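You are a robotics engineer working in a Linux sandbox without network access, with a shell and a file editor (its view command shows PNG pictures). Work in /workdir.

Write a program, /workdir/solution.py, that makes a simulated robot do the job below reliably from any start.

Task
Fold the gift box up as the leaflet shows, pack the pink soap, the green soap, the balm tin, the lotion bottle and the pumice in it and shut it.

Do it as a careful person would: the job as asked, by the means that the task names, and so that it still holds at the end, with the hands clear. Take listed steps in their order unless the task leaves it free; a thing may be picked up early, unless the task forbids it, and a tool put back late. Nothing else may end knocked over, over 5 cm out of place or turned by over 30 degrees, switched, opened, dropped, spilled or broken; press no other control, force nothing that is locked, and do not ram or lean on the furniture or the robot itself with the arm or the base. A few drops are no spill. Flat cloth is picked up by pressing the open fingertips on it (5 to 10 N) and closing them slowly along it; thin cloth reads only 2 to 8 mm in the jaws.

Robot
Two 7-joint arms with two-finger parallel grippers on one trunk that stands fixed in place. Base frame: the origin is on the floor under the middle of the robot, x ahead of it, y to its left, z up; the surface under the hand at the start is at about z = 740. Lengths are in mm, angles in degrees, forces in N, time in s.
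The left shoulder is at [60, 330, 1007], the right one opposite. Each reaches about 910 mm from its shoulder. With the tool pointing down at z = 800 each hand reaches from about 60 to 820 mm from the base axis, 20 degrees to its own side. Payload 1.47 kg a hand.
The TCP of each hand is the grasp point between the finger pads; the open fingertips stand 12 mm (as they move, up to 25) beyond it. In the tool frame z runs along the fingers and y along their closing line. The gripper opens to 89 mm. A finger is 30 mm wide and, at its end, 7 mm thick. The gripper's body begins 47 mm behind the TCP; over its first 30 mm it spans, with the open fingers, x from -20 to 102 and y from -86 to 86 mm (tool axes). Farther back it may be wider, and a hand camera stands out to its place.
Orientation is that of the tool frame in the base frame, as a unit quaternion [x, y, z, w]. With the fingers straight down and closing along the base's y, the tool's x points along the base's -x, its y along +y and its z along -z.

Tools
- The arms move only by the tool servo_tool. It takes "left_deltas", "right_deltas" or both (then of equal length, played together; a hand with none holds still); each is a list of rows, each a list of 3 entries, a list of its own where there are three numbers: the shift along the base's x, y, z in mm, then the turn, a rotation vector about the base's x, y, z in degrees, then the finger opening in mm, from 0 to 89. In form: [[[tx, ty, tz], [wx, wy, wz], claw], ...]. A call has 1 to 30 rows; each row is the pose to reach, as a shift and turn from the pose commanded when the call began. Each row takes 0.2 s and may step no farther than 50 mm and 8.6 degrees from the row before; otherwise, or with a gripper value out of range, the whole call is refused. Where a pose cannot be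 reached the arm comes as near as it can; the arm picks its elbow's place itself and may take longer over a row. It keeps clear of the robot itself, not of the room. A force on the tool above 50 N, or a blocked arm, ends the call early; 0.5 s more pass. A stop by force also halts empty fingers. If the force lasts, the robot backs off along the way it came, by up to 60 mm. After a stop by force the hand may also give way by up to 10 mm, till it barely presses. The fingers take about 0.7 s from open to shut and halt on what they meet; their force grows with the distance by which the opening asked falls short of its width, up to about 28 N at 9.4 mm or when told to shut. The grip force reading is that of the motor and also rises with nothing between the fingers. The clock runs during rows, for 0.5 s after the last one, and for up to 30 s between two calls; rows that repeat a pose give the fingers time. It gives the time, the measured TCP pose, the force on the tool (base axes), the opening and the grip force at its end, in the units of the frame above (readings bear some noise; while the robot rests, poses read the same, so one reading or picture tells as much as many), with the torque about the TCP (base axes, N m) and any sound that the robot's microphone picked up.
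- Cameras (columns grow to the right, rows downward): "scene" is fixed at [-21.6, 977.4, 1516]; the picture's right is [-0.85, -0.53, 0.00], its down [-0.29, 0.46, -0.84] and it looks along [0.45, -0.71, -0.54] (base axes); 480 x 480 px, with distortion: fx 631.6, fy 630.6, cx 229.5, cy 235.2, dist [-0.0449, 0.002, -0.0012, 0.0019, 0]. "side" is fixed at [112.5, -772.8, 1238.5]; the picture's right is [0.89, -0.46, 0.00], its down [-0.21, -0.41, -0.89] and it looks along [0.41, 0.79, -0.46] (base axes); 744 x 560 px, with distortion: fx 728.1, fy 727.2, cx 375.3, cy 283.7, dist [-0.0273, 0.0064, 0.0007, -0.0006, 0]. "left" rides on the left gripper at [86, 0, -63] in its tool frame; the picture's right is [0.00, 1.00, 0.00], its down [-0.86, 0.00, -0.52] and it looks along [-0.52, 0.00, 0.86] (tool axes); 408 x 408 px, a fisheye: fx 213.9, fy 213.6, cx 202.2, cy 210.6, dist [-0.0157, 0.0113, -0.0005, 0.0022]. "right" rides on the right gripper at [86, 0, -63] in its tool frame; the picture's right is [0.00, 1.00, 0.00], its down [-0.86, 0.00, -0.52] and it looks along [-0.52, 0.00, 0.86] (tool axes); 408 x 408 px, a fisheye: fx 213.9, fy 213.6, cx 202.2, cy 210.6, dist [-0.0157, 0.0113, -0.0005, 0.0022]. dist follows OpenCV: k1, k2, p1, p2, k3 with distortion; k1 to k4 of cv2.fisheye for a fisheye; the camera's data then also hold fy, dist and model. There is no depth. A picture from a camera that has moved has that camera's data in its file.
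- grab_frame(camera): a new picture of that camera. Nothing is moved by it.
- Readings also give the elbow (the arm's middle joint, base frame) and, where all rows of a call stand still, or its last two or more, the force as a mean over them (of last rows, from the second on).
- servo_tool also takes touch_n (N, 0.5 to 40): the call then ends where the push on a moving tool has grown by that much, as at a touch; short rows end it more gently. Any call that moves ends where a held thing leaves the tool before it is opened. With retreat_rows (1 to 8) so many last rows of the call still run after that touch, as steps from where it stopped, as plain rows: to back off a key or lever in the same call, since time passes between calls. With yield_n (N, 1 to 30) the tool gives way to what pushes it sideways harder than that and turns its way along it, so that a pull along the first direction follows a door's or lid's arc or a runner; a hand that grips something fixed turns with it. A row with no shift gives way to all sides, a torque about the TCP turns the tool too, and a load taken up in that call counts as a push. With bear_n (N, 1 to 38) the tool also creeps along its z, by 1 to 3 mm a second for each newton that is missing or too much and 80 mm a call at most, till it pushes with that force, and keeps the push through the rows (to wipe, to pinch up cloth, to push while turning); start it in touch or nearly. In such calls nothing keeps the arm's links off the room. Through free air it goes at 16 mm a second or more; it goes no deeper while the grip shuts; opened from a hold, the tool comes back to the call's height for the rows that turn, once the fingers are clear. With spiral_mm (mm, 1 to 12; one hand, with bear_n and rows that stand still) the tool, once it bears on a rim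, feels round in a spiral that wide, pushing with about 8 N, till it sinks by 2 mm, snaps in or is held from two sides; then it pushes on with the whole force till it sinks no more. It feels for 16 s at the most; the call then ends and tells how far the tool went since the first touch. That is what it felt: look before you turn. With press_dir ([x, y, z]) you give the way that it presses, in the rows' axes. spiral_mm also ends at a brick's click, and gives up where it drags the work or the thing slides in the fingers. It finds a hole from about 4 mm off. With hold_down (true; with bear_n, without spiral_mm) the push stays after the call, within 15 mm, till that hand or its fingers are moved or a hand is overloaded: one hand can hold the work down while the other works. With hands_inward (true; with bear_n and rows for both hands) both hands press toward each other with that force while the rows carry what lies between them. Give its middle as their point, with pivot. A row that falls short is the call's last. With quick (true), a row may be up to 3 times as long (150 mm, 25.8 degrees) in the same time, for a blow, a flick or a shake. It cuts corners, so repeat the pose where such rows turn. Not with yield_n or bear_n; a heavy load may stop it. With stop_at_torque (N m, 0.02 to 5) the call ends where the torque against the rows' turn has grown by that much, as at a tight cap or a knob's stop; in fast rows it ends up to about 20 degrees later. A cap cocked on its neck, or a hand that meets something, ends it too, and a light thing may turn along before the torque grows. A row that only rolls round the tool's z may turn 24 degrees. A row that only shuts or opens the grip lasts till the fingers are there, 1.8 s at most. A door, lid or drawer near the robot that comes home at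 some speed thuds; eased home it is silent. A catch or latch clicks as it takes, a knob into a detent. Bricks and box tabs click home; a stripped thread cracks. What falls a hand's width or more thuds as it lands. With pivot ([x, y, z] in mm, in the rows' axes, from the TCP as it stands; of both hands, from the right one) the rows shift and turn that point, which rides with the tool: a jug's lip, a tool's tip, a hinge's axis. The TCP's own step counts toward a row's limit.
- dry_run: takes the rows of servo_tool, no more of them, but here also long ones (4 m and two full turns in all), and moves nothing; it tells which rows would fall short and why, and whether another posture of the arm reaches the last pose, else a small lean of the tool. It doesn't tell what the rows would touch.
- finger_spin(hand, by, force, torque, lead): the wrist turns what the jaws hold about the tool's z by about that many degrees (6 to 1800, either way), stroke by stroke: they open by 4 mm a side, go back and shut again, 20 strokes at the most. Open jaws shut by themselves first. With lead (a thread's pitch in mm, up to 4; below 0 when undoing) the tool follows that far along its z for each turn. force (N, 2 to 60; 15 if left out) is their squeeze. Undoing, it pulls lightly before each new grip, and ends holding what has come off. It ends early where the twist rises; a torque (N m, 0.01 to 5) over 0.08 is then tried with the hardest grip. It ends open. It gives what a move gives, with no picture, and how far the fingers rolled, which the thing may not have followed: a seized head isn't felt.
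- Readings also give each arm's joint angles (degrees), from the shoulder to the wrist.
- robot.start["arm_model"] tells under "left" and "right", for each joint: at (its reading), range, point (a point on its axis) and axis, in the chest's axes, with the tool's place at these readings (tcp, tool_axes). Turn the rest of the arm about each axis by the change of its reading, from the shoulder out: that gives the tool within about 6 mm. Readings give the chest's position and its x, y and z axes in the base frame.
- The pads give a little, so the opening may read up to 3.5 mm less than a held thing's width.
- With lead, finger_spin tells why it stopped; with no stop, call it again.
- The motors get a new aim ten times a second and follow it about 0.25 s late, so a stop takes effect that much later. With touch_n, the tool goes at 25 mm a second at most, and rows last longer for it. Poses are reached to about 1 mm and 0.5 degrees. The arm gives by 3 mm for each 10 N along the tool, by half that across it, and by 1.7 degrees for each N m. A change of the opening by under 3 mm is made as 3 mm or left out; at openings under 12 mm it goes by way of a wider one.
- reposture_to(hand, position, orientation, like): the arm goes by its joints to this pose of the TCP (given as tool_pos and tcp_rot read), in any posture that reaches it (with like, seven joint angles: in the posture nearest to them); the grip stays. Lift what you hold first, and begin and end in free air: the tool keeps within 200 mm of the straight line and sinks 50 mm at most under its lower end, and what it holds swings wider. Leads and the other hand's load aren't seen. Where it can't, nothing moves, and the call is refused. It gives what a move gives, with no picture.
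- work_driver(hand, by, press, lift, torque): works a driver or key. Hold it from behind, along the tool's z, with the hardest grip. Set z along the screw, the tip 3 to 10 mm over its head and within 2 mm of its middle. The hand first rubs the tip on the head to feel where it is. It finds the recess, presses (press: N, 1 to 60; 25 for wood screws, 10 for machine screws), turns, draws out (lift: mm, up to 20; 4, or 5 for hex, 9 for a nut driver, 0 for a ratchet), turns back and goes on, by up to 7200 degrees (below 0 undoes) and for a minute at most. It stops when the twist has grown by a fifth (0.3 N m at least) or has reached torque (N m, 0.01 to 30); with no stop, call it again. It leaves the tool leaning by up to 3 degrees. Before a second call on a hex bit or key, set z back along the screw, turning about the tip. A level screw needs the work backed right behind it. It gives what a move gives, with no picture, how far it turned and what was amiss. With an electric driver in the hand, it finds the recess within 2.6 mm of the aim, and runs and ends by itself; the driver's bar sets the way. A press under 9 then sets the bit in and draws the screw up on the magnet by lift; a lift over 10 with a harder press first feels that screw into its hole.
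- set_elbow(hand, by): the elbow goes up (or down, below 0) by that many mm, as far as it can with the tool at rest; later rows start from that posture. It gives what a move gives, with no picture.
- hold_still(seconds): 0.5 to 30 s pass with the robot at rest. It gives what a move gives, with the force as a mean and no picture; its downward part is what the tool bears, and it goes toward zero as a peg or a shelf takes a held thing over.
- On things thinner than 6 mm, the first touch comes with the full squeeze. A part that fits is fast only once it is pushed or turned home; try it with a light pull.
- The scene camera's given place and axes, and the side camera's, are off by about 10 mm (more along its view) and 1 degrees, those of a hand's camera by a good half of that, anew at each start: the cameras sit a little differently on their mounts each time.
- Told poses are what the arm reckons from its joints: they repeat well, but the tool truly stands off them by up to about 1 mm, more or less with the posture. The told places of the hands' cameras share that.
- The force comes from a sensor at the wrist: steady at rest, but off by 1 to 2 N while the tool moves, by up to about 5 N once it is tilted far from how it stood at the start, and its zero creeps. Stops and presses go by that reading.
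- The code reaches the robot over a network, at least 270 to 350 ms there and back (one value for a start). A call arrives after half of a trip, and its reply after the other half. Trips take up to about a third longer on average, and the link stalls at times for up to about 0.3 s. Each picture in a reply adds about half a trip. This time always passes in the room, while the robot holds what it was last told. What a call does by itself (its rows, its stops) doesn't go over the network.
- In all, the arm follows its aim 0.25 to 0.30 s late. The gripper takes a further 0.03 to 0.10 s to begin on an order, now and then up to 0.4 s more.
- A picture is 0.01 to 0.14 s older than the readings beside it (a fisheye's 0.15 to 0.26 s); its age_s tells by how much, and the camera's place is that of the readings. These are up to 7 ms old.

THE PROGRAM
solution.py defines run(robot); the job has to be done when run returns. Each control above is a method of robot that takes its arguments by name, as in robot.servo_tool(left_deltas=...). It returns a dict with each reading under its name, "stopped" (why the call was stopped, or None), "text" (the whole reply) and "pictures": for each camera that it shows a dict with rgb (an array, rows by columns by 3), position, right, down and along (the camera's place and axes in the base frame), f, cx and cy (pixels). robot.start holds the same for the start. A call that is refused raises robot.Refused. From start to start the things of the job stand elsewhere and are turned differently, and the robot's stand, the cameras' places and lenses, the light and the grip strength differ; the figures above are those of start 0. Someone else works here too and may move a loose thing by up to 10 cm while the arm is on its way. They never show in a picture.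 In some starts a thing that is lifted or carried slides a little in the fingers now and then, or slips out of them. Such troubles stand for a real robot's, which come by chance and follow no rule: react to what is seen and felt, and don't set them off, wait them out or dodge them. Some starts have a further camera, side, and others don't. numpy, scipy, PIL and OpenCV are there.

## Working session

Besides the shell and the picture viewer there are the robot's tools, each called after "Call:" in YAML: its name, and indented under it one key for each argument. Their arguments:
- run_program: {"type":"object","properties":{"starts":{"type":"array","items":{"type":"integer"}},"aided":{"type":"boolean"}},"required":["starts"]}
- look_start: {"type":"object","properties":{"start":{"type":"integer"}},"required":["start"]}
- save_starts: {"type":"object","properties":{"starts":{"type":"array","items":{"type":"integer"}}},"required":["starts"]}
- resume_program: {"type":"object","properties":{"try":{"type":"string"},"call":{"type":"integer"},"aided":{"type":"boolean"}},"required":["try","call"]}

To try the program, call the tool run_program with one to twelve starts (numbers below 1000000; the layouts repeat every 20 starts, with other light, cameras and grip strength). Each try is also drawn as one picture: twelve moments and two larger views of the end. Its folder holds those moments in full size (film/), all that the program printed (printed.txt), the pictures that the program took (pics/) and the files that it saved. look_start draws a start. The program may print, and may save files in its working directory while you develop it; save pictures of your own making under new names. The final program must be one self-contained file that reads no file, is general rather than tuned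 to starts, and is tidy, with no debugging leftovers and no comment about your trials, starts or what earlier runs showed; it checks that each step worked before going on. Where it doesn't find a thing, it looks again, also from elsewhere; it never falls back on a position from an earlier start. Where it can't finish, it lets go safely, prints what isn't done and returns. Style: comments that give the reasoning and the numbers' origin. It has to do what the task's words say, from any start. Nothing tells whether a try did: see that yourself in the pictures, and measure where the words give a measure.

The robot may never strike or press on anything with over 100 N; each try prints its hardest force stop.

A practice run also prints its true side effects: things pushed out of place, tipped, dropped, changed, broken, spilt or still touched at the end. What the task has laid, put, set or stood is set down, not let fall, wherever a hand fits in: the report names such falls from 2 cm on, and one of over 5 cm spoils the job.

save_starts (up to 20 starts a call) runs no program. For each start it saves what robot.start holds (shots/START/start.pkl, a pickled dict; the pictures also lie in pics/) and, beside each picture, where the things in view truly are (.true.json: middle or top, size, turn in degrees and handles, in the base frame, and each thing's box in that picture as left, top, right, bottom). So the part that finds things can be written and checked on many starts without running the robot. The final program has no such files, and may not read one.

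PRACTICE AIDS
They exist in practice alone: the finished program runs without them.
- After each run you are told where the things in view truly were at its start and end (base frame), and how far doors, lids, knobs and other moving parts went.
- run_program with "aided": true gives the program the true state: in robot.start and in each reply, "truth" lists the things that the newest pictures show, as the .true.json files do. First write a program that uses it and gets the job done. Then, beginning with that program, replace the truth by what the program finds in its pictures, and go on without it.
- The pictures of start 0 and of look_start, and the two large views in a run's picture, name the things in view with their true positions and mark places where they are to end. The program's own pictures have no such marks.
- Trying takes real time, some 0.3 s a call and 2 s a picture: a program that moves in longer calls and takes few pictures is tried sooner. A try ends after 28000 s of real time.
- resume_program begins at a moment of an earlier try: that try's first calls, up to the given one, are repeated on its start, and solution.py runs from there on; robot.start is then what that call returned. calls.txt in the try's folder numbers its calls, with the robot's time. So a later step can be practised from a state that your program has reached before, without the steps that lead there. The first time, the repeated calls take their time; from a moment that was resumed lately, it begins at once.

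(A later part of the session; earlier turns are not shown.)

```bash
cd /workdir; cat src/40_steps.py
```

```text
# ---------------------------------------------------------------- the steps

HOVER = 115.0       # fingertips this high pass over the walls, and their camera takes in the whole box


class Stance(namedtuple("Stance", "hand x y z camera lean toward width", defaults=(0, 0, 0))):
    """A hand's pose in the box frame: its fingertips' place, its axes as in tool_axes, and its opening."""

    def at(self, box):
        axes = tool_axes(box.yaw + self.camera, self.lean, box.yaw + self.toward)
        return tip_pose(box.at(self.x, self.y, self.z), axes, self.width)


class Step:
    """One fold, or another piece of the job.

    stances:  the poses that it needs room for; the hand looks from above the first
    folds:    the angles at which it leaves its creases
    outcomes: the states, good and bad, that the pictures afterwards have to tell apart
    least:    the angle from which on the crease of the step's name counts as folded
    """

    def __init__(self, name, hand, stances, folds, least):
        self.name, self.hand, self.stances, self.folds, self.least = name, hand, stances, folds, least
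        self.outcomes = [{name: angle} for angle in range(0, 121, 8)]
        self.made = False

    def done(self, box):
        return self.made and box.folds[self.name] >= self.least


class Flap(Step):
    """Lift a panel by its cut edge, with the side of a fingertip, and fold it over to `final`."""

    def __init__(self, name, hand, crease, length, final, rest, least, push=(12, 16), dwell=0, lever=0.72):
        self.crease, self.out, self.length, self.lever = crease, PANELS[name][2], length, lever * length
        self.hand, self.final, self.push, self.dwell = hand, final, push, dwell
        stances = [self.finger(length + 7, 0), self.pressing(min(final, 140)), self.pressing(final)]
        super().__init__(name, hand, stances, {name: rest}, least)

    def finger(self, out, z):
        """The finger with its inner face `out` from the crease."""
        return Stance(self.hand, *(self.crease + (out + HALF_FINGER) * heading(self.out)[:2]), z, self.out)

    def pressing(self, angle):
        """The finger with its lower edge on the outer face of the panel, when that stands at `angle`."""
        return self.finger(self.lever * cosd(angle) + CARD / 2 * sind(angle),
                           self.lever * sind(angle) + CARD / 2 * (1 - cosd(angle)))

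    def raise_edge(self, rig, box):
        """Stand the panel upright, with the finger against its outer face."""
        first = box.folds[self.name] if box.folds[self.name] > 12 else 0
        for _ in range(3):
            if self.carry_edge(rig, box, first):
                return
            # Off the table, only the fingertip's corner carries the edge, and may lose it or stick on top of it.
            # The panel then rests at 26 to 38 degrees, where the finger gets well below its edge.
            rig.go(self.hand, self.finger(self.length + 7, self.length).at(box), step=10)
            first = 24
        raise Upset(f"the {self.name} does not stay on the finger")

    def carry_edge(self, rig, box, first):
        """Nothing fits under the card, so friction has to carry its edge: push on it and go along its arc."""
        hand, length, out, along = self.hand, self.length, box.toward(self.out), box.toward(self.out + 90)
        edge, z, zero = length * cosd(first), length * sind(first) - 6, rig.force(hand)
        rig.approach(hand, self.finger(length + 7, max(z, 9)).at(box))
        if not first:
            rig.shift(hand, -13 * UP, touch_n=2.5, step=2.5)
            z = rig.tip(hand)[2] - TABLE - 0.9           # which presses it on the table with 3 N
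            if abs(z) > 3:
                raise Upset(f"the finger did not meet the table beside the {self.name}")
        rig.go(hand, self.finger(edge + 6, z).at(box), self.finger(edge - 4, z).at(box), step=2.5)
        for _ in range(0 if first else 4):
            force = rig.force(hand) - zero
            missing = self.push[0] - force @ out + 0.5 * max(0, force[2])     # less the friction on the table
            if missing < 2:
                break
            rig.shift(hand, -out * min(4, missing / 2), step=2)
        # Up to about 50 degrees the edge cannot slide on the finger, and a level push would only jam it.
        start, angles = rig.aim[hand], [first] + [angle for angle in (4, 10, 18, 30, 45, 62) if angle > first]
        for low, high in zip(angles, angles[1:]):
            rig.go(hand, *[shifted(start, out * (length * cosd(angle) - edge) + UP * length * (sind(angle) - sind(first)))
                           for angle in np.linspace(low, high, 4)[1:]])
            force = rig.force(hand) - zero
            if not first and high < 45 and force @ out < self.push[0] / 4:
                raise Upset(f"the edge of the {self.name} slipped off the finger")
            # Keep up the push, and give way sideways; the arm's stiffness is about 2.5 and 5 N/mm there.
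            push = self.push[high >= 10] * cosd(high) if high < 45 else 0
            start = shifted(start, along * np.clip(force @ along / 5, -1, 1)
                            - out * np.clip((push - force @ out) / 2.5, -1.5, 3.5))
        # From here the finger slides down onto the panel's face, which then bears on it with 2 to 4 N.
        stuck = rig.go(hand, self.pressing(90).at(box), touch_n=14, step=5)
        force = rig.force(hand) - zero
        return not stuck and force @ out > 1.2 and force[2] < 8

    def work(self, job):
        rig, box = job.rig, job.box
        self.raise_edge(rig, box)
        arc = [self.pressing(angle).at(box) for angle in np.linspace(90, self.final, 1 + (self.final - 82) // 8)]
        rig.go(self.hand, *arc, step=7)
        if self.dwell:
            rig.wait(self.dwell)         # a crease that is held over sets farther
        rig.go(self.hand, *arc[::-1], self.finger(self.length + 7, self.lever).at(box), step=15)


class Ear(Step):
    """Sweep an ear of a raised side inward with a fingertip, round its upright crease."""

    def __init__(self, side, end, final, rest, least, dwell=0):
        self.hand, self.end, self.final, self.dwell = side, 1 if end == "back" else -1, final, dwell
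        name = f"{side} {end} ear"
        super().__init__(name, side, [self.finger(0, 30), self.finger(80), self.finger(115), self.finger(final)],
                         {name: rest}, least)

    def finger(self, angle, gap=0):
        """On the ear's outer face 34 mm from its crease: low, where a loose side gives least, and rising
        a little, which keeps the ear's corner off the floor."""
        off = HALF_FINGER + gap
        x = SIDE_X - 34 * sind(angle) + off * cosd(angle)
        y = self.end * (EAR_Y + 34 * cosd(angle) + off * sind(angle)) + CARD / 2
        return Stance(self.hand, SIGN[self.hand] * x, y, np.interp(angle, [30, 110], [8, 12]), 90 - 90 * SIGN[self.hand])

    def work(self, job):
        rig, box = job.rig, job.box
        first = np.clip(box.folds[self.name] - 35, 0, 45)
        rig.approach(self.hand, self.finger(first, 0 if first else 30).at(box))
        # An ear takes about 1 N.
        if rig.go(self.hand, *[self.finger(angle).at(box) for angle in np.linspace(first, self.final, 14)], touch_n=10):
            rig.go(self.hand, self.finger(45, 10).at(box), step=10)
            raise Upset(f"the {self.name} caught on something")
        if self.dwell:
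            rig.wait(self.dwell)
        rig.go(self.hand, *[self.finger(angle).at(box) for angle in np.linspace(self.final, 45, 9)], step=10)


class Upright(Step):
    """Folding its ears leaves a side leaning out by 5 degrees more; a push up to upright undoes that."""

    def __init__(self, side):
        self.beside = Stance(side, SIGN[side] * (SIDE_X + HALF_FINGER + 24), 0, 7, 90 - 90 * SIGN[side])
        super().__init__(side + " side", side, [self.beside], {}, 0)
        self.outcomes = []

    def work(self, job):
        rig, box = job.rig, job.box
        rig.approach(self.hand, self.beside.at(box))
        rig.shift(self.hand, -25 * SIGN[self.hand] * box.X, touch_n=6, step=4)
        rig.go(self.hand, self.beside.at(box), step=10)


class FrontWall(Flap):
    """Stand the front wall up, roll the inner wall over the ears and snap its tabs into the floor."""

    HOLD = Stance("left", 0, 48, CARD, 118, 28, 118), 28
    CREASED = {"wall top": 3, "inner wall": 58}
    LOCKED = {"front wall": 89.5, "wall top": 80.5, "inner wall": 98.5, "left side": 89, "right side": 89,
              "left front ear": 89.6, "right front ear": 89.6}
    # The fingertip's way (Y, z): over the wall, round the inner crease at 32 mm from it, then off the
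    # inner wall's edge and after it into the corner.  Each go bends the strip more, which lowers the way
    # over it: the heights are for bends of 62 and 107 degrees.
    OVER = [(-91, 59, 57), (-75, 64, 57), (-55, 71, 57), (-36, 62, 51), (-22, 55, 46)]
    DOWN = [(-22, 42), (-27, 31), (-31, 20), (-35, 10), (-40, 5), (-54, 4.5)]

    def __init__(self):
        # Of the strip's two inner creases, the one that yields first takes nearly all of a fold.  That has to
        # be the farther one, or the tabs drag on the floor; a hard push along the card picks it out.  The wall
        # is then lifted by the bend that this leaves, since the whole strip would buckle.
        self.inner = Flap("inner wall", "right", (0, INNER_Y), INNER_Y - INNER_EDGE, 135, 58, 40, push=(12, 25))
        super().__init__("front wall", "right", (0, -WALL_Y), -WALL_Y - INNER_Y + 0.4, 90, 89.5, 80, lever=0.62)
        self.ridge = Stance("left", -78, -70, 64, 90, 35, 180)
        self.stances = self.inner.stances + [self.rolling(-22, 55), self.ridge]
        self.folds = self.LOCKED
        self.outcomes = [dict.fromkeys(("front wall", "wall top", "inner wall"), 0), self.LOCKED] + [
            {"front wall": wall, "wall top": top, "inner wall": 57 + 0.4 * top}
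            for wall in range(0, 66, 13) for top in (4, 20, 36)]

    @staticmethod
    def rolling(y, z):
        return Stance("right", 25, y, z, -90)       # off the middle, which leaves room for the other hand

    def roll(self, job):
        rig, box = job.rig, job.box
        if box.folds["inner wall"] < self.inner.least:
            self.inner.work(job)
            box = box.folded(self.CREASED)
        rig.approach("right", self.finger(self.length + 35, 9).at(box))
        self.raise_edge(rig, box)
        bend = box.folds["wall top"] + box.folds["inner wall"]
        rig.go("right", *[self.rolling(y, np.interp(bend, (62, 107), z)).at(box) for y, *z in self.OVER], step=5)
        # It takes up to 20 N.  An ear that has been drawn inward blocks the way, and springs back when let go.
        if rig.go("right", *[self.rolling(*place).at(box) for place in self.DOWN], touch_n=38, step=3):
            raise Upset("the inner wall is blocked")

    def work(self, job):
        rig, box = job.rig, job.box
        rig.heard = ""
        if box.folds["front wall"] < self.least:
            self.roll(job)
        else:                                       # wedged just short of its slots
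            rig.go("right", lifted(self.rolling(-25, 5).at(box), job.height()))
            rig.approach("right", self.rolling(-25, 5).at(box))
            rig.go("right", self.rolling(*self.DOWN[-1]).at(box), touch_n=20, step=3)
        # Only the right finger keeps the wall from springing open, so it stays until the tabs are home.
        for again in (False, True, True):
            if again:
                job.hold(*self.HOLD)
                rig.bear("right", 1, -UP)
            self.snap(rig, box)
            if "click" in rig.heard:
                break
        rig.rise("right", 0)
        rig.shift("right", 25 * box.Y + 10 * UP)
        if "click" not in rig.heard:
            raise Upset("the tabs did not click")

    def snap(self, rig, box):
        """Push the inner wall home, take over the hold with that finger, and press on the ridge with the other."""
        rig.bear("right", 15, -box.Y)
        rig.bear("right", 30, -UP, rows=12, hold_down=True)      # slipping by 1 mm, it would let the tabs miss
        rig.rise("left", 75)
        rig.holder = "right"
        rig.go("left", *[self.ridge._replace(**place).at(box) for place in (
            {"x": -85, "y": 40, "z": 85}, {"x": -85, "z": 85}, {})], step=25)
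        rig.shift("left", -14 * UP, touch_n=3, step=3)
        for force in (12, 20, 30, 37):
            if rig.heard.count("click") < 2:
                rig.bear("left", force, -UP)
        rig.rise("left", 85)


class BackWall(Step):
    """Take the lid by a wing and swing it up with the back wall.  That springs back to about 39 degrees."""

    def __init__(self):
        self.wide = Stance("right", WING_X + 8, 185, 16, 90, 8, 90, 70)
        super().__init__("back wall", "right", [self.wide, self.pinching(45), self.pinching(89)], {"back wall": 39}, 25)

    def pinching(self, angle):
        y, z = self.wide.y - WALL_Y, self.wide.z - CARD / 2
        return Stance("right", WING_X, WALL_Y + y * cosd(angle) - z * sind(angle),
                      CARD / 2 + y * sind(angle) + z * cosd(angle), 90, self.wide.lean - angle, 90)

    def work(self, job):
        rig, box = job.rig, job.box
        rig.approach("right", self.wide.at(box))
        pinch = self.pinching(0).at(box)
        rig.go("right", *[pinch._replace(width=width) for width in (40, 20, 0)])
        rig.grip("right", 0)
        if not 1 < rig.read("right", "width") < 7:
            rig.grip("right", 70)
            raise Upset("the jaws missed the wing")
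        rig.go("right", *[self.pinching(angle).at(box) for angle in np.linspace(0, 89, 20)], step=12)
        rig.wait(8)
        rig.go("right", *[self.pinching(angle).at(box) for angle in np.linspace(89, 45, 7)], step=12)
        free = shifted(rig.aim["right"], 8 * box.X)._replace(width=70)
        rig.go("right", free, free, free, free)
        rig.shift("right", -70 * free.axes[:, 2])


class Pack(Step):
    """Put the things into the box."""

    # Three in front and two behind, clear of where the wings and the flap will come down.  Each row fills from
    # its far end, so that a thing which slips out on its way in lands on the bare floor.
    SLOTS = {name: Stance("right", x, y, CARD + 1, camera) for name, x, y, camera in (
        ("pink soap", -55, -26, -90), ("green soap", 0, -26, -90), ("balm tin", -48, 35, -90),
        ("lotion bottle", 34, 35, 180), ("pumice", 55, -24, -90))}
    OVER_WALL = 72.0        # the walls are 51 high, and a thing may slide down in the jaws

    def __init__(self):
        super().__init__("packing", "right", list(self.SLOTS.values()), {}, 0)
        self.outcomes = []

    def done(self, box):
        return self.made

    def work(self, job):
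        tries = dict.fromkeys(self.SLOTS, 0)
        while True:
            inside = job.look_inside()
            # One that has come to lie elsewhere in the box is set right, unless that has failed already.
            missing = [name for name, slot in self.SLOTS.items() if name not in inside
                       or tries[name] < 3 and np.linalg.norm(inside[name][:2] - slot[1:3]) > 15]
            if not missing:
                return
            name = missing[0]
            tries[name] += 1
            if tries[name] > 7:
                raise Failed(f"the {name} could not be put into the box")
            try:
                self.put(job, name, self.take(job, name, wary=tries[name] < 3), stack=tries[name] > 3)
            except Upset as upset:
                print("trying again:", upset)
                job.let_go()

    @staticmethod
    def take(job, name, wary):
        """Returns the pose in which the thing was taken."""
        rig, width = job.rig, LOOKS[name][1]
        thing, base, others = job.find(name)
        pose = job.grasp(thing, base, others)
        rig.travel("right", lifted(pose, max(base + 45, 54)), job.height())
        if wary:                                     # someone may have moved it meanwhile
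            close = find_things(job.look("right"), thing.place, 40, base).get(name)
            if not close or np.linalg.norm(close.place - thing.place) > 9:
                raise Upset(f"the {name} is no longer where it was seen")
        if rig.go("right", pose, touch_n=5, step=5) and rig.tip("right")[2] > TABLE + base + 12:
            raise Upset(f"the fingers met something beside the {name}")
        rig.grip("right", width - 10)                # which gives the full squeeze
        if abs(rig.read("right", "width") - width) > 4:
            rig.grip("right", pose.width)
            raise Upset(f"the jaws missed the {name}")
        job.load = name
        return rig.aim["right"]

    def put(self, job, name, taken, stack):
        rig, box = job.rig, job.box
        slot = self.SLOTS[name]._replace(width=taken.width)
        way = [lifted(slot.at(box), self.OVER_WALL)]
        if (abs(box.local(taken.tcp)[:2]) > [SIDE_X, WALL_Y]).any():
            # Low, so that it falls little should it slip out: to beside the box first, then over the wall.
            beside, low = slot._replace(x=SIDE_X + 75).at(box), BOARD_HEIGHT + THING_HEIGHT + 16
            way = [lifted(taken, low), lifted(beside, low), lifted(beside, self.OVER_WALL)] + way
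        else:
            way = [lifted(taken, self.OVER_WALL)] + way
        if min(Arm("right", pose).distance(box.place()) for pose in rig.rows("right", way[:2])) < 3:
            way = [lifted(taken, job.height()), lifted(way[-1], job.height()), way[-1]]
        rig.go("right", way[0], step=15)
        rig.go("right", *way[1:], step=25)
        rig.go("right", shifted(slot.at(box), -3 * UP), touch_n=3, step=3)
        # Had it slid in the jaws, it may have come down on a wall or on another thing; there is room for the latter.
        if rig.tip("right")[2] > TABLE + (28 if stack else 17) and rig.holds("right"):
            rig.go("right", *way[::-1], lifted(taken, taken.tcp[2] - TABLE), step=25)
            raise Upset(f"the {name} did not go down into its place")
        job.release()


class Shut(Step):
    """Squeeze the wings in from both sides, lead the lid down by them, and press it home."""

    def __init__(self):
        ends = [self.squeezing(hand, *angles, x=x) for hand in HANDS[::-1]
                for angles, x in (((39, 0), 136), ((70, 20), 91), ((90, 69), 125))]
        super().__init__("lid", "right", ends + [self.pressing(91)], {
            "back wall": 90, "lid": 90, "left wing": 88, "right wing": 88}, 80)
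        self.outcomes = [{"back wall": wall, "lid": lid} for wall in range(30, 91, 10) for lid in range(0, 91, 10)]

    @staticmethod
    def squeezing(hand, wall, lid, x, above=26.0, drift=0.0):
        """A fingertip's inner edge at `x`, on the wing 100 mm from the lid's crease and `above` its face."""
        height = LID_Y - WALL_Y
        y = WALL_Y + height * cosd(wall) + 100 * cosd(wall + lid) - above * sind(wall + lid) - drift
        z = CARD / 2 + height * sind(wall) + 100 * sind(wall + lid) + above * cosd(wall + lid)
        outward = 90 - 90 * SIGN[hand]
        # Leaning out by 8 degrees, only the tip touches, and the lid can turn about it.
        return Stance(hand, SIGN[hand] * (x + HALF_FINGER * cosd(8)), y, z - HALF_FINGER * sind(8), outward, 8, outward)

    @staticmethod
    def pressing(lid):
        """A finger on top of the lid, 116 mm from its crease, with the back wall upright."""
        return Stance("left", -10, WALL_Y - 116 * sind(lid) + HALF_FINGER + CARD / 2 * cosd(lid),
                      50 + 116 * cosd(lid) + CARD / 2 * sind(lid), 90)

    def lead_down(self, job):
        rig, box = job.rig, job.box
        wall, lid = box.folds["back wall"], box.folds["lid"]

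        def both(places):
            rig.play({hand: [self.squeezing(hand, *place).at(box) for place in places] for hand in HANDS}, step=9)

        for hand in HANDS:
            beside = self.squeezing(hand, wall, lid, 136, 12).at(box)
            rig.travel(hand, lifted(beside, job.height() + 10), job.height())
            rig.elbow_out(hand)
            rig.approach(hand, beside)
        # In along the arc of the wings' edges, to 1 mm past upright.
        both([(wall, lid, WING_X + 39 * cosd(angle), 26 + 39 * (sind(angle) - 1)) for angle in (40, 50, 60, 70, 80, 88)]
             + [(wall, lid, WING_X - 1)])
        # The lid's crease is bent along with the wall's: with a straight lid, the wall's spring would drag the box.
        bent = max(lid, 34)
        both([(*angles, WING_X - 1) for angles in np.linspace((wall, lid), (90, bent), 22)])
        # Drawing forward all the while keeps the wall upright, so that the wings clear the ears; the box slides along.
        draw = 20
        both([(90, angle, WING_X - 2, 26, draw * share ** 0.5)
              for angle, share in np.linspace((bent, 0), (69, 1), 17)])
        both([(90, 69, x, 26, draw) for x in (97, 125)])      # the lid lags by 7 degrees; its wings are in from 55
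        job.box = box.moved(*box.at(0, -draw)[:2], box.yaw).folded({**self.folds, "lid": 62})

    def work(self, job):
        rig = job.rig
        if job.box.folds["lid"] < 50:
            self.lead_down(job)
            job.inspect([self])
            if job.box.folds["lid"] < 50 or job.box.folds["back wall"] < 78:
                raise Upset("the wings did not go in")
        box = job.box
        rig.travel("left", self.pressing(42).at(box), job.height())
        rig.go("left", *[self.pressing(angle).at(box) for angle in np.linspace(42, 91, 12)], touch_n=12, step=6)
        if rig.tip("left")[2] > TABLE + 54:
            raise Upset("the lid does not go home")


class Group(namedtuple("Group", "holder force steps")):
    """Steps that are done under one hold: the holding finger's stance and how hard it presses."""


def side_step(side, hand):
    # Folded to 147 degrees for 10 s, a side stays at 85.  Leaning out more, it would lift its ears above
    # the front wall; upright, it would let them scrape on the floor.
    return Flap(side + " side", hand, (SIGN[side] * SIDE_X, 0), SIDE_LENGTH, 147, 85, 70, dwell=10)


def floor_hold(hand, side, y=0, swing=0):
    """On the floor and leaning away from the side that is worked on."""
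    away = 90 + 90 * SIGN[side] + swing
    return Stance(hand, -SIGN[side] * 30, y, CARD, away, 20, away)


def first_sides():
    """The flat blank cannot be slid, so one side has to be raised wherever it lies: all the ways to do that."""
    return [Group(floor_hold(OTHER[hand], side, y, swing), 28, [side_step(side, hand)])
            for swing in (0, 40, -40, 80, -80) for y in (0, 35, -35) for side in HANDS for hand in (side, OTHER[side])]


def later_groups(first):
    """The rest of the leaflet's steps, after the side named `first` is up."""
    second = OTHER[first]

    def ears(side):
        return [Ear(side, end, 155, 80, 55) for end in ("front", "back")] + [Upright(side)]

    def wing(side):
        # A wing has to stay springy, as the lid is led by it: folded no farther than upright, it rests at 44.
        # The back ear is folded again now that the side stands firm, or the lid's wing would land on it.
        return [Flap(side + " wing", side, (SIGN[side] * WING_X, 205), WING_LENGTH - 1, 90, 44, 28, push=(11, 15)),
                Ear(side, "back", 158, 91, 55, dwell=2)]

    # The flap has to rest past upright to find its way in behind the front wall.
    flap = Flap("flap", "left", (0, FLAP_Y), FLAP_LENGTH + 0.5, 172, 99, 80, push=(13, 18), dwell=5)
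    return [
        Group(floor_hold(first, second), 28, [side_step(second, second)] + ears(second)),
        Group(floor_hold(second, first), 24, ears(first)),
        Group(*FrontWall.HOLD, [FrontWall()]),
        Group(Stance("right", 40, 172, CARD, -40, 30, -22), 34, [flap] + wing("left")),
        Group(Stance("left", -20, 190, CARD, 180, 25, 180), 30, wing("right")),
        Group(floor_hold("left", "right", -10), 18, [BackWall()]),
        Group(None, 0, [Pack()]),
        Group(None, 0, [Shut()])]
```

```bash
cd /workdir; cat src/20_vision.py src/25_room.py
```

```text
# ---------------------------------------------------------------- seeing the box

LENS_CIRCLE = 232      # px; the fisheye's picture is black from about 240 px off its middle
BODY_ROW = 335         # px; from here down the gripper's own body fills the picture


def sample(image, uv):
    uv = uv.astype(np.float32)
    flat = uv.reshape(-1, uv.shape[-2], 2)
    found = cv2.remap(image, flat[..., 0], flat[..., 1], cv2.INTER_LINEAR)
    return found.reshape(uv.shape[:-1] + image.shape[2:])


def woody(tones):
    """Wood or card.  All else on the table is at least 0.11 less yellow than wood, or far greener."""
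    return tones[..., 1] + 0.7 * np.minimum(tones[..., 0], 0) > -0.14


class View:
    """A picture from a hand's camera."""

    def __init__(self, hand, picture, mount):
        self.hand = hand
        self.rgb = np.asarray(picture["rgb"], np.float32)
        self.told = (np.array(picture["position"], float), Rotation.from_matrix(
            np.array([picture[k] for k in ("right", "down", "along")], float).T).as_matrix())
        self.focal = np.array([picture["f"], picture["fy"]])
        self.middle = np.array([picture["cx"], picture["cy"]])
        self.lens = picture["dist"]
        self.mount_at(mount)
        # Green minus blue, over the brightness, is blind to shadows: about 0.27 on the card, 0.1 on wood.
        bright = self.rgb.sum(axis=2)
        self.yellow = (self.rgb[..., 1] - self.rgb[..., 2]) / (bright + 20)
        rows, columns = np.indices(bright.shape)
        self.inside = (np.hypot(columns - self.middle[0], rows - self.middle[1]) < LENS_CIRCLE) & (rows < BODY_ROW)
        # Black things (the fingers, above all) hide what is behind them and tint the pixels next to them.
        black = (bright < 150) & (cv2.blur(self.yellow, (3, 3)) < 0.18)
        black = cv2.morphologyEx(black.astype(np.uint8), cv2.MORPH_OPEN, np.ones((3, 3)))
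        self.clear = (self.inside & (cv2.dilate(black, np.ones((5, 5))) == 0)).astype(np.float32)

    def mount_at(self, mount):
        """mount: the camera's shift and turn against its told pose, and by how many px edges bleed."""
        position, axes = self.told
        self.position, self.axes, self.bleed = position + axes @ mount[:3], axes @ turn(mount[3:6]), mount[6]

    def project(self, points):
        seen = (points - self.position) @ self.axes
        radius = np.hypot(seen[..., 0], seen[..., 1]) + 1e-9
        angle = np.arctan2(radius, seen[..., 2])
        angle = angle * np.polyval([*self.lens[3::-1], 1], angle ** 2)
        return seen[..., :2] * (angle / radius)[..., None] * self.focal + self.middle

    def silhouette(self, box, scale=2):
        uv = self.project(box.place())
        mask = np.zeros((scale * self.rgb.shape[0], scale * self.rgb.shape[1]), np.uint8)
        for number in range(len(PANELS)):
            corners = np.round((scale * (uv[RIM_PANEL == number] + 0.5) - 0.5) * 16).astype(np.int32)
            cv2.fillPoly(mask, [corners], 255, shift=4)
        return cv2.resize(mask, self.rgb.shape[1::-1], interpolation=cv2.INTER_AREA).astype(np.float32) / 255

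    def card_level(self):
        """The yellowness half way between the table's and the card's, which the colour cast shifts."""
        values = cv2.blur(self.yellow, (3, 3))[self.clear > 0]
        level = 0.19
        for _ in range(3):
            card, wood = values[values > level], values[(values <= level) & (values > 0.04)]
            if min(len(card), len(wood)) > 300:
                level = (np.median(card) + np.median(wood)) / 2
        return level

    def tones(self):
        """Redness, yellowness and brightness as logarithms against the table's wood: free of cast and exposure."""
        red, green, blue = np.log(cv2.blur(self.rgb, (3, 3)) + 5).transpose(2, 0, 1)
        tones = np.dstack([red - green, green - blue, green])
        wood = (self.clear > 0) & (self.yellow > 0.055) & (self.yellow < self.card_level())
        return tones - np.median(tones[wood], axis=0) if wood.sum() > 300 else tones - np.float32([0.15, 0.28, 5.16])


class Plan:
    """A square grid of points on a level plane; rows run along x, columns along y."""

    def __init__(self, centre, reach, step, height=0.0):
        self.step = step
        span = np.arange(-round(reach / step), round(reach / step) + 1) * step
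        x, y = np.meshgrid(centre[0] + span, centre[1] + span, indexing="ij")
        self.points = np.stack([x, y, np.full_like(x, TABLE + height)], axis=-1)

    def of(self, view, image):
        return sample(image, view.project(self.points))


def search_box(view, box, reach, yaw_range):
    """The pose near `box` at which its silhouette covers the most card and the least table."""
    step, size = 5.0, 340.0       # the blank reaches 320 mm from the middle of its floor
    card = np.where(cv2.blur(view.yellow, (3, 3)) > view.card_level(), 1, -1).astype(np.float32) * view.clear
    seen = Plan(box.centre, size + reach, step).of(view, card)
    # A view from straight above the box's middle would lose the parallax of the raised panels.
    shape = Plan(box.centre, size, step).of(view, view.silhouette(box))
    if max(abs(angle) for angle in box.folds.values()) < 5:
        shape = np.zeros_like(shape)
        cells = (box.place()[:, 1::-1] - box.centre[1::-1] + size) / step
        for number in range(len(PANELS)):
            cv2.fillPoly(shape, [np.round(cells[RIM_PANEL == number] * 16).astype(np.int32)], 1, shift=4)
    best = (-np.inf, box)
    for angle in np.arange(-yaw_range, yaw_range + 1, 3.0):
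        spin = cv2.getRotationMatrix2D((size / step, size / step), angle, 1)
        score = cv2.matchTemplate(seen, cv2.warpAffine(shape, spin, shape.shape), cv2.TM_CCORR)
        row, column = np.unravel_index(score.argmax(), score.shape)
        if score.max() > best[0]:
            shift = (np.array([row, column]) - (len(score) - 1) / 2) * step
            best = (score.max(), box.moved(*(box.centre[:2] + shift), wrap(box.yaw + angle)))
    return best[1]


def find_edges(view, box, width):
    """Pair the rim samples that lie on the box's silhouette with the card's edge within `width` px.

    Returns their panels, their places on the flat blank, the edge points and the outward normals in the
    picture; and at how many samples an edge should have shown.
    """
    axes, _ = box.frames()
    axes = axes[RIM_PANEL]
    points = box.place()
    uv = view.project(points)
    along = view.project(points + np.einsum("nij,nj->ni", axes, np.cross(UP, RIM_OUT))) - uv
    normal = along[:, ::-1] * [1, -1] / (np.linalg.norm(along, axis=1)[:, None] + 1e-9)
    outward = view.project(points + np.einsum("nij,nj->ni", axes, RIM_OUT)) - uv
    normal *= np.where((normal * outward).sum(axis=1) < 0, -1, 1)[:, None]
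    # Of the card's two faces, the one whose rim sticks out farther makes the silhouette.
    face = view.project(points + axes[:, :, 2] * CARD / 2) - uv
    side = np.where((normal * face).sum(axis=1) < 0, -1, 1)[:, None]
    flat, uv = RIM_POINT + side * UP * CARD / 2, uv + side * face

    offsets = np.arange(-width - 3, width + 3.01, 0.5)
    line = uv[:, None] + offsets[:, None] * normal[:, None]
    drawn = sample(view.silhouette(box), line)
    due = (RIM_STRAIGHT & (drawn[:, (offsets > 1.4) & (offsets < 5)].max(axis=1) < 0.3)
           & (drawn[:, (offsets < -2) & (offsets > -5)].min(axis=1) > 0.7)
           & (sample(view.clear, line)[:, abs(offsets) < 5].min(axis=1) > 0.99))
    profile = sample(view.yellow, line)
    # Means over 1.5 to 3 px to either side of each candidate place, clear of the lens's blur.
    windows = np.lib.stride_tricks.sliding_window_view(profile, 13, axis=1)
    inner, outer = windows[..., :4].mean(axis=2), windows[..., -4:].mean(axis=2)
    drop = windows[..., :6].mean(axis=2) - windows[..., 7:].mean(axis=2)
    level = view.card_level()
    drop = np.where((inner > level) & (outer < level), drop - 0.002 * abs(offsets[6:-6]), 0)
    rows, best = np.arange(len(uv)), drop.argmax(axis=1)
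    inner, outer = inner[rows, best], outer[rows, best]
    share = (windows[rows, best, 3:10] - outer[:, None]) / np.maximum(inner - outer, 1e-3)[:, None]
    offset = offsets[6:-6][best] + 0.5 * (np.clip(share, 0, 1).sum(axis=1) - 3.5)
    found = due & (drop[rows, best] > 0.06)
    return (RIM_PANEL[found], flat[found], (uv + offset[:, None] * normal)[found], normal[found]), due.sum()


def edge_errors(view, box, edges):
    panel, flat, uv, normal = edges
    return ((view.project(box.place(panel, flat)) - uv) * normal).sum(axis=1) + view.bleed


def fit_box(views, box, loose=None, mount=None, widths=(9, 5, 3, 3)):
    """Fit the box's pose to the outline in the views.

    `loose` names creases to fit as well, each with how far it may be from its angle in `box`.  With
    `mount`, the views are of one camera, whose mount is fitted too and changed in place.
    """
    loose = loose or {}
    count = 3 + len(loose)
    values = np.array([*box.centre[:2], box.yaw, *(box.folds[name] for name in loose)])
    spread = np.array([100, 100, 30, *loose.values()], float)
    prior = values.copy()
    if mount is not None:       # the task gives about 6 mm and 0.6 degrees for all three axes together
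        values, prior = np.append(values, mount), np.append(prior, np.zeros(7))
        spread = np.append(spread, [4, 4, 4, 0.33, 0.33, 0.33, 0.5])

    def apply(values):
        if mount is not None:
            mount[:] = values[count:]
            for view in views:
                view.mount_at(mount)
        return box.moved(*values[:3]).folded(dict(zip(loose, values[3:count])))

    def errors(values, pairs, scale):
        trial = apply(values)
        off = np.concatenate([edge_errors(view, trial, edges) for view, edges in zip(views, pairs)])
        # Cauchy's loss, as some edges belong to something else.  All edges of a view share the arm's
        # error of pose, so each counts far less than its own sharpness would allow.
        off = 0.2 * np.sign(off) * scale * np.sqrt(np.log1p((off / scale) ** 2))
        return np.concatenate([off, (values - prior) / spread])

    for width in widths:
        pairs = [find_edges(view, apply(values), width)[0] for view in views]
        values = least_squares(errors, values, args=(pairs, width / 4), x_scale=spread, max_nfev=8).x
    return apply(values)


def agreement(views, box):
    """How many rim samples lie on the card's edge, and how many of them are in view."""
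    hits = due = 0
    for view in views:
        edges, expected = find_edges(view, box, 4)
        hits += (abs(edge_errors(view, box, edges)) < 2.5).sum()      # px; from near, a bare cut edge is that wide
        due += expected
    return hits, due


def likeliest(views, box, outcomes):
    """Of the ways in which the box may be folded, the one that covers the most card and the least table."""
    cards = []
    for view in views:
        card = cv2.blur(view.yellow, (3, 3)) > view.card_level()
        cards.append(np.where(card, 1, -1) * view.clear * (card | woody(view.tones())))

    def score(folds):
        # A panel that stands within the others' silhouette tells nothing: then it is taken to be as expected.
        doubt = 1.5 * sum(abs(angle - box.folds[name]) for name, angle in folds.items())
        return sum((view.silhouette(box.folded(folds)) * card).sum() for view, card in zip(views, cards)) - doubt

    return box.folded(max(outcomes, key=score))


# ---------------------------------------------------------------- seeing the table and the things

def disc(cells):
    return cv2.getStructuringElement(cv2.MORPH_ELLIPSE, (cells, cells))


class Room:
    """What is around the box: the table's front edge, the low board with the things, the tall leaflet."""

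    def __init__(self, views, box):
        self.plan = plan = Plan((480, 100), 620, 3.0)
        x, y = plan.points[:, 0, 0], plan.points[0, :, 1]
        seen = wood = white = 0
        steps = []
        for view in views:
            tones, clear = plan.of(view, view.tones()), plan.of(view, view.clear) > 0.99
            seen = seen + clear
            wood = wood + (clear & woody(tones))
            white = white + (clear & ~woody(tones) & (tones[..., 2] > -0.1))
            # The robot stands square to the table, so its edge is a step of colour all along one row.  The
            # floor may be wood too; steps are therefore weighed against those that the grain makes.
            step = np.roll(tones, 1, axis=0) - np.roll(tones, -1, axis=0)
            grain = step[clear & woody(tones) & (tones[..., 1] < 0.15) & (x > box.centre[0] - 60)[:, None]]
            grain = grain[np.linalg.norm(grain, axis=1) < 0.2]
            if len(grain) > 500:
                step = np.linalg.norm(step @ np.linalg.cholesky(np.linalg.inv(np.cov(grain.T))), axis=2)
                usable = (plan.of(view, view.inside.astype(np.float32)) > 0.99) & (abs(y - box.centre[1]) < 350)
                usable &= (usable.sum(axis=1) > 100)[:, None]
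                steps.append(np.ma.median(np.ma.masked_array(step, ~usable), axis=1))
        steps = np.ma.median(np.ma.array(steps), axis=0).filled(np.inf)
        grain = np.percentile(steps[(x > box.centre[0] - 60) & (x < box.centre[0] + 200)], 90)
        self.edge = x[(x < box.centre[0] - 60) & (steps > 1.7 * grain)].max(initial=150)

        free = ((2 * wood >= seen) & (seen > 0)).astype(np.uint8)
        free[x < self.edge + 10] = 1                      # the blank may hang over the edge
        free = cv2.morphologyEx(free, cv2.MORPH_CLOSE, disc(3))
        free = cv2.morphologyEx(free, cv2.MORPH_OPEN, disc(9))
        sheet = cv2.morphologyEx((2 * white > seen).astype(np.uint8), cv2.MORPH_CLOSE, disc(5))
        sheet[x < box.centre[0] + 150] = 0
        _, labels, stats, _ = cv2.connectedComponentsWithStats(sheet)
        large = stats[labels, cv2.CC_STAT_AREA] * plan.step ** 2 > 6000     # more than any of the things
        tall = np.maximum.accumulate(sheet * large, axis=0).astype(np.uint8)
        self.low, self.tall = self.distances(free * (1 - tall)), self.distances(1 - tall)

    def distances(self, free):
        """How far each cell is from what is not free; below 0 inside of that."""
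        inner, outer = (cv2.distanceTransform(mask, cv2.DIST_L2, 5) for mask in (1 - free, free))
        return np.minimum(outer - inner, 200) * self.plan.step

    def look_up(self, field, points):
        cells = np.round((points[..., :2] - self.plan.points[0, 0, :2]) / self.plan.step).astype(int)
        cells = np.clip(cells, 0, len(field) - 1)
        return field[cells[..., 0], cells[..., 1]]

    def clearance(self, points):
        """From the things on their board, which reach 30 mm up, and the leaflet, which leans back by 28 degrees."""
        height = points[..., 2] - TABLE
        low = np.hypot(np.maximum(self.look_up(self.low, points), 0), np.maximum(height - 30, 0))
        return np.minimum(low, self.look_up(self.tall, points) * cosd(28) + height * sind(28))


# Each thing's top as it shows in rectified pictures: length, width, the power of the superellipse that it is,
# and its redness and yellowness as in View.tones.  Of the lotion it is the white body, without the dark cap.
LOOKS = {"pink soap": (56, 38, 10, 0.04, -0.26), "green soap": (56, 38, 10, -0.25, -0.09),
         "balm tin": (44, 44, 2, -0.17, -0.28), "lotion bottle": (59, 32, 10, -0.13, -0.23),
         "pumice": (60, 37, 2.8, -0.13, -0.24)}
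THING_HEIGHT, BOARD_HEIGHT = 20.0, 9.0
SURE = 0.7          # things in plain view score over 0.75; the board's corners and the leaflet's drawings under 0.6
Thing = namedtuple("Thing", "name score place yaw")


def match_outline(slopes, name, cells, yaws):
    """For each middle (row + column * 1j) and yaw, the share of a thing's outline that lies on inward slopes."""
    length, width, power = LOOKS[name][:3]
    ray = np.exp(2j * np.pi * np.arange(40) / 40)
    points = (length * ray.real + 1j * width * ray.imag) / 2 / (abs(ray.real) ** power + abs(ray.imag) ** power) ** (1 / power)
    inward = 1j * (np.roll(points, -1) - np.roll(points, 1))
    turns = np.exp(1j * np.radians(yaws))[:, None]
    places = cells[:, None, None] + turns * points
    found = sample(slopes, np.stack([places.imag, places.real], axis=-1))
    weights = turns * inward / abs(inward).sum()
    return (found[..., 0] * weights.real + found[..., 1] * weights.imag).sum(axis=2)


def find_things(view, centre, reach, base=BOARD_HEIGHT):
    """The likeliest place of each thing within `reach` of `centre`, if it lies `base` above the table."""
    plan = Plan(centre, reach + 40, 1.0, base + THING_HEIGHT - 1)
    tones = plan.of(view, view.tones())
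    # The tops are brighter than the bluish board, and warmer, which still shows in the hand's shadow.  Wood and
    # card are given the board's value, so that a thing which lies on them stands out as well.
    hidden = plan.of(view, view.inside.astype(np.float32)) < 0.5
    bright = np.maximum(tones[..., 2], -0.8) + 3 * np.clip(tones[..., 0] + tones[..., 1] + 0.44, 0, 0.15)
    bright[woody(tones) | hidden] = -0.6
    slopes = np.dstack(np.gradient(cv2.GaussianBlur(bright, None, 1.3)))
    slopes /= np.hypot(np.linalg.norm(slopes, axis=2), 0.05)[..., None]      # faint edges count nearly in full
    slopes[cv2.dilate(hidden.astype(np.uint8), disc(9)) > 0] = 0
    raised = cv2.blur(bright, (24, 24)) - cv2.blur(bright, (70, 70))
    colours = cv2.blur(tones[..., :2], (24, 24))
    colours[..., 0] = np.clip(colours[..., 0], -0.28, 0.06)      # in a shadow, the soaps' colours deepen
    rows, columns = 3 * np.argwhere(np.linalg.norm(plan.points[::3, ::3, :2] - centre[:2], axis=2) < reach).T
    matches = []
    for name in LOOKS:
        # The light shifts a thing's colour by up to 0.07.
        tinge = 4 * np.maximum(np.linalg.norm(colours[rows, columns] - LOOKS[name][3:], axis=1) - 0.07, 0)
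        tried = np.argsort(tinge - raised[rows, columns])[:min(1000, (tinge < 0.4).sum())]
        if not len(tried):
            continue
        cells, yaws = rows[tried] + 1j * columns[tried], np.arange(0, 180, 9)
        scores = match_outline(slopes, name, cells, yaws) - tinge[tried, None]
        for _ in range(3):
            i, j = np.unravel_index(scores.argmax(), scores.shape)
            near = cells[i] + (np.arange(-3, 4)[:, None] + 1j * np.arange(-3, 4)).ravel() * 0.7
            turns = yaws[j] + np.arange(-8, 9, 1.6)
            fine = match_outline(slopes, name, near, turns) - tinge[tried[i]]
            k, m = np.unravel_index(fine.argmax(), fine.shape)
            matches.append(Thing(name, fine.max(), plan.points[0, 0] + [near[k].real, near[k].imag, 0], turns[m]))
            scores[abs(cells - cells[i]) < 10] = -1
    found = {}
    for thing in sorted(matches, key=lambda thing: -thing.score):
        if thing.score > SURE and all(thing.name != other.name and np.linalg.norm(thing.place - other.place) > 22
                                      for other in found.values()):
            found[thing.name] = thing
    return found
```

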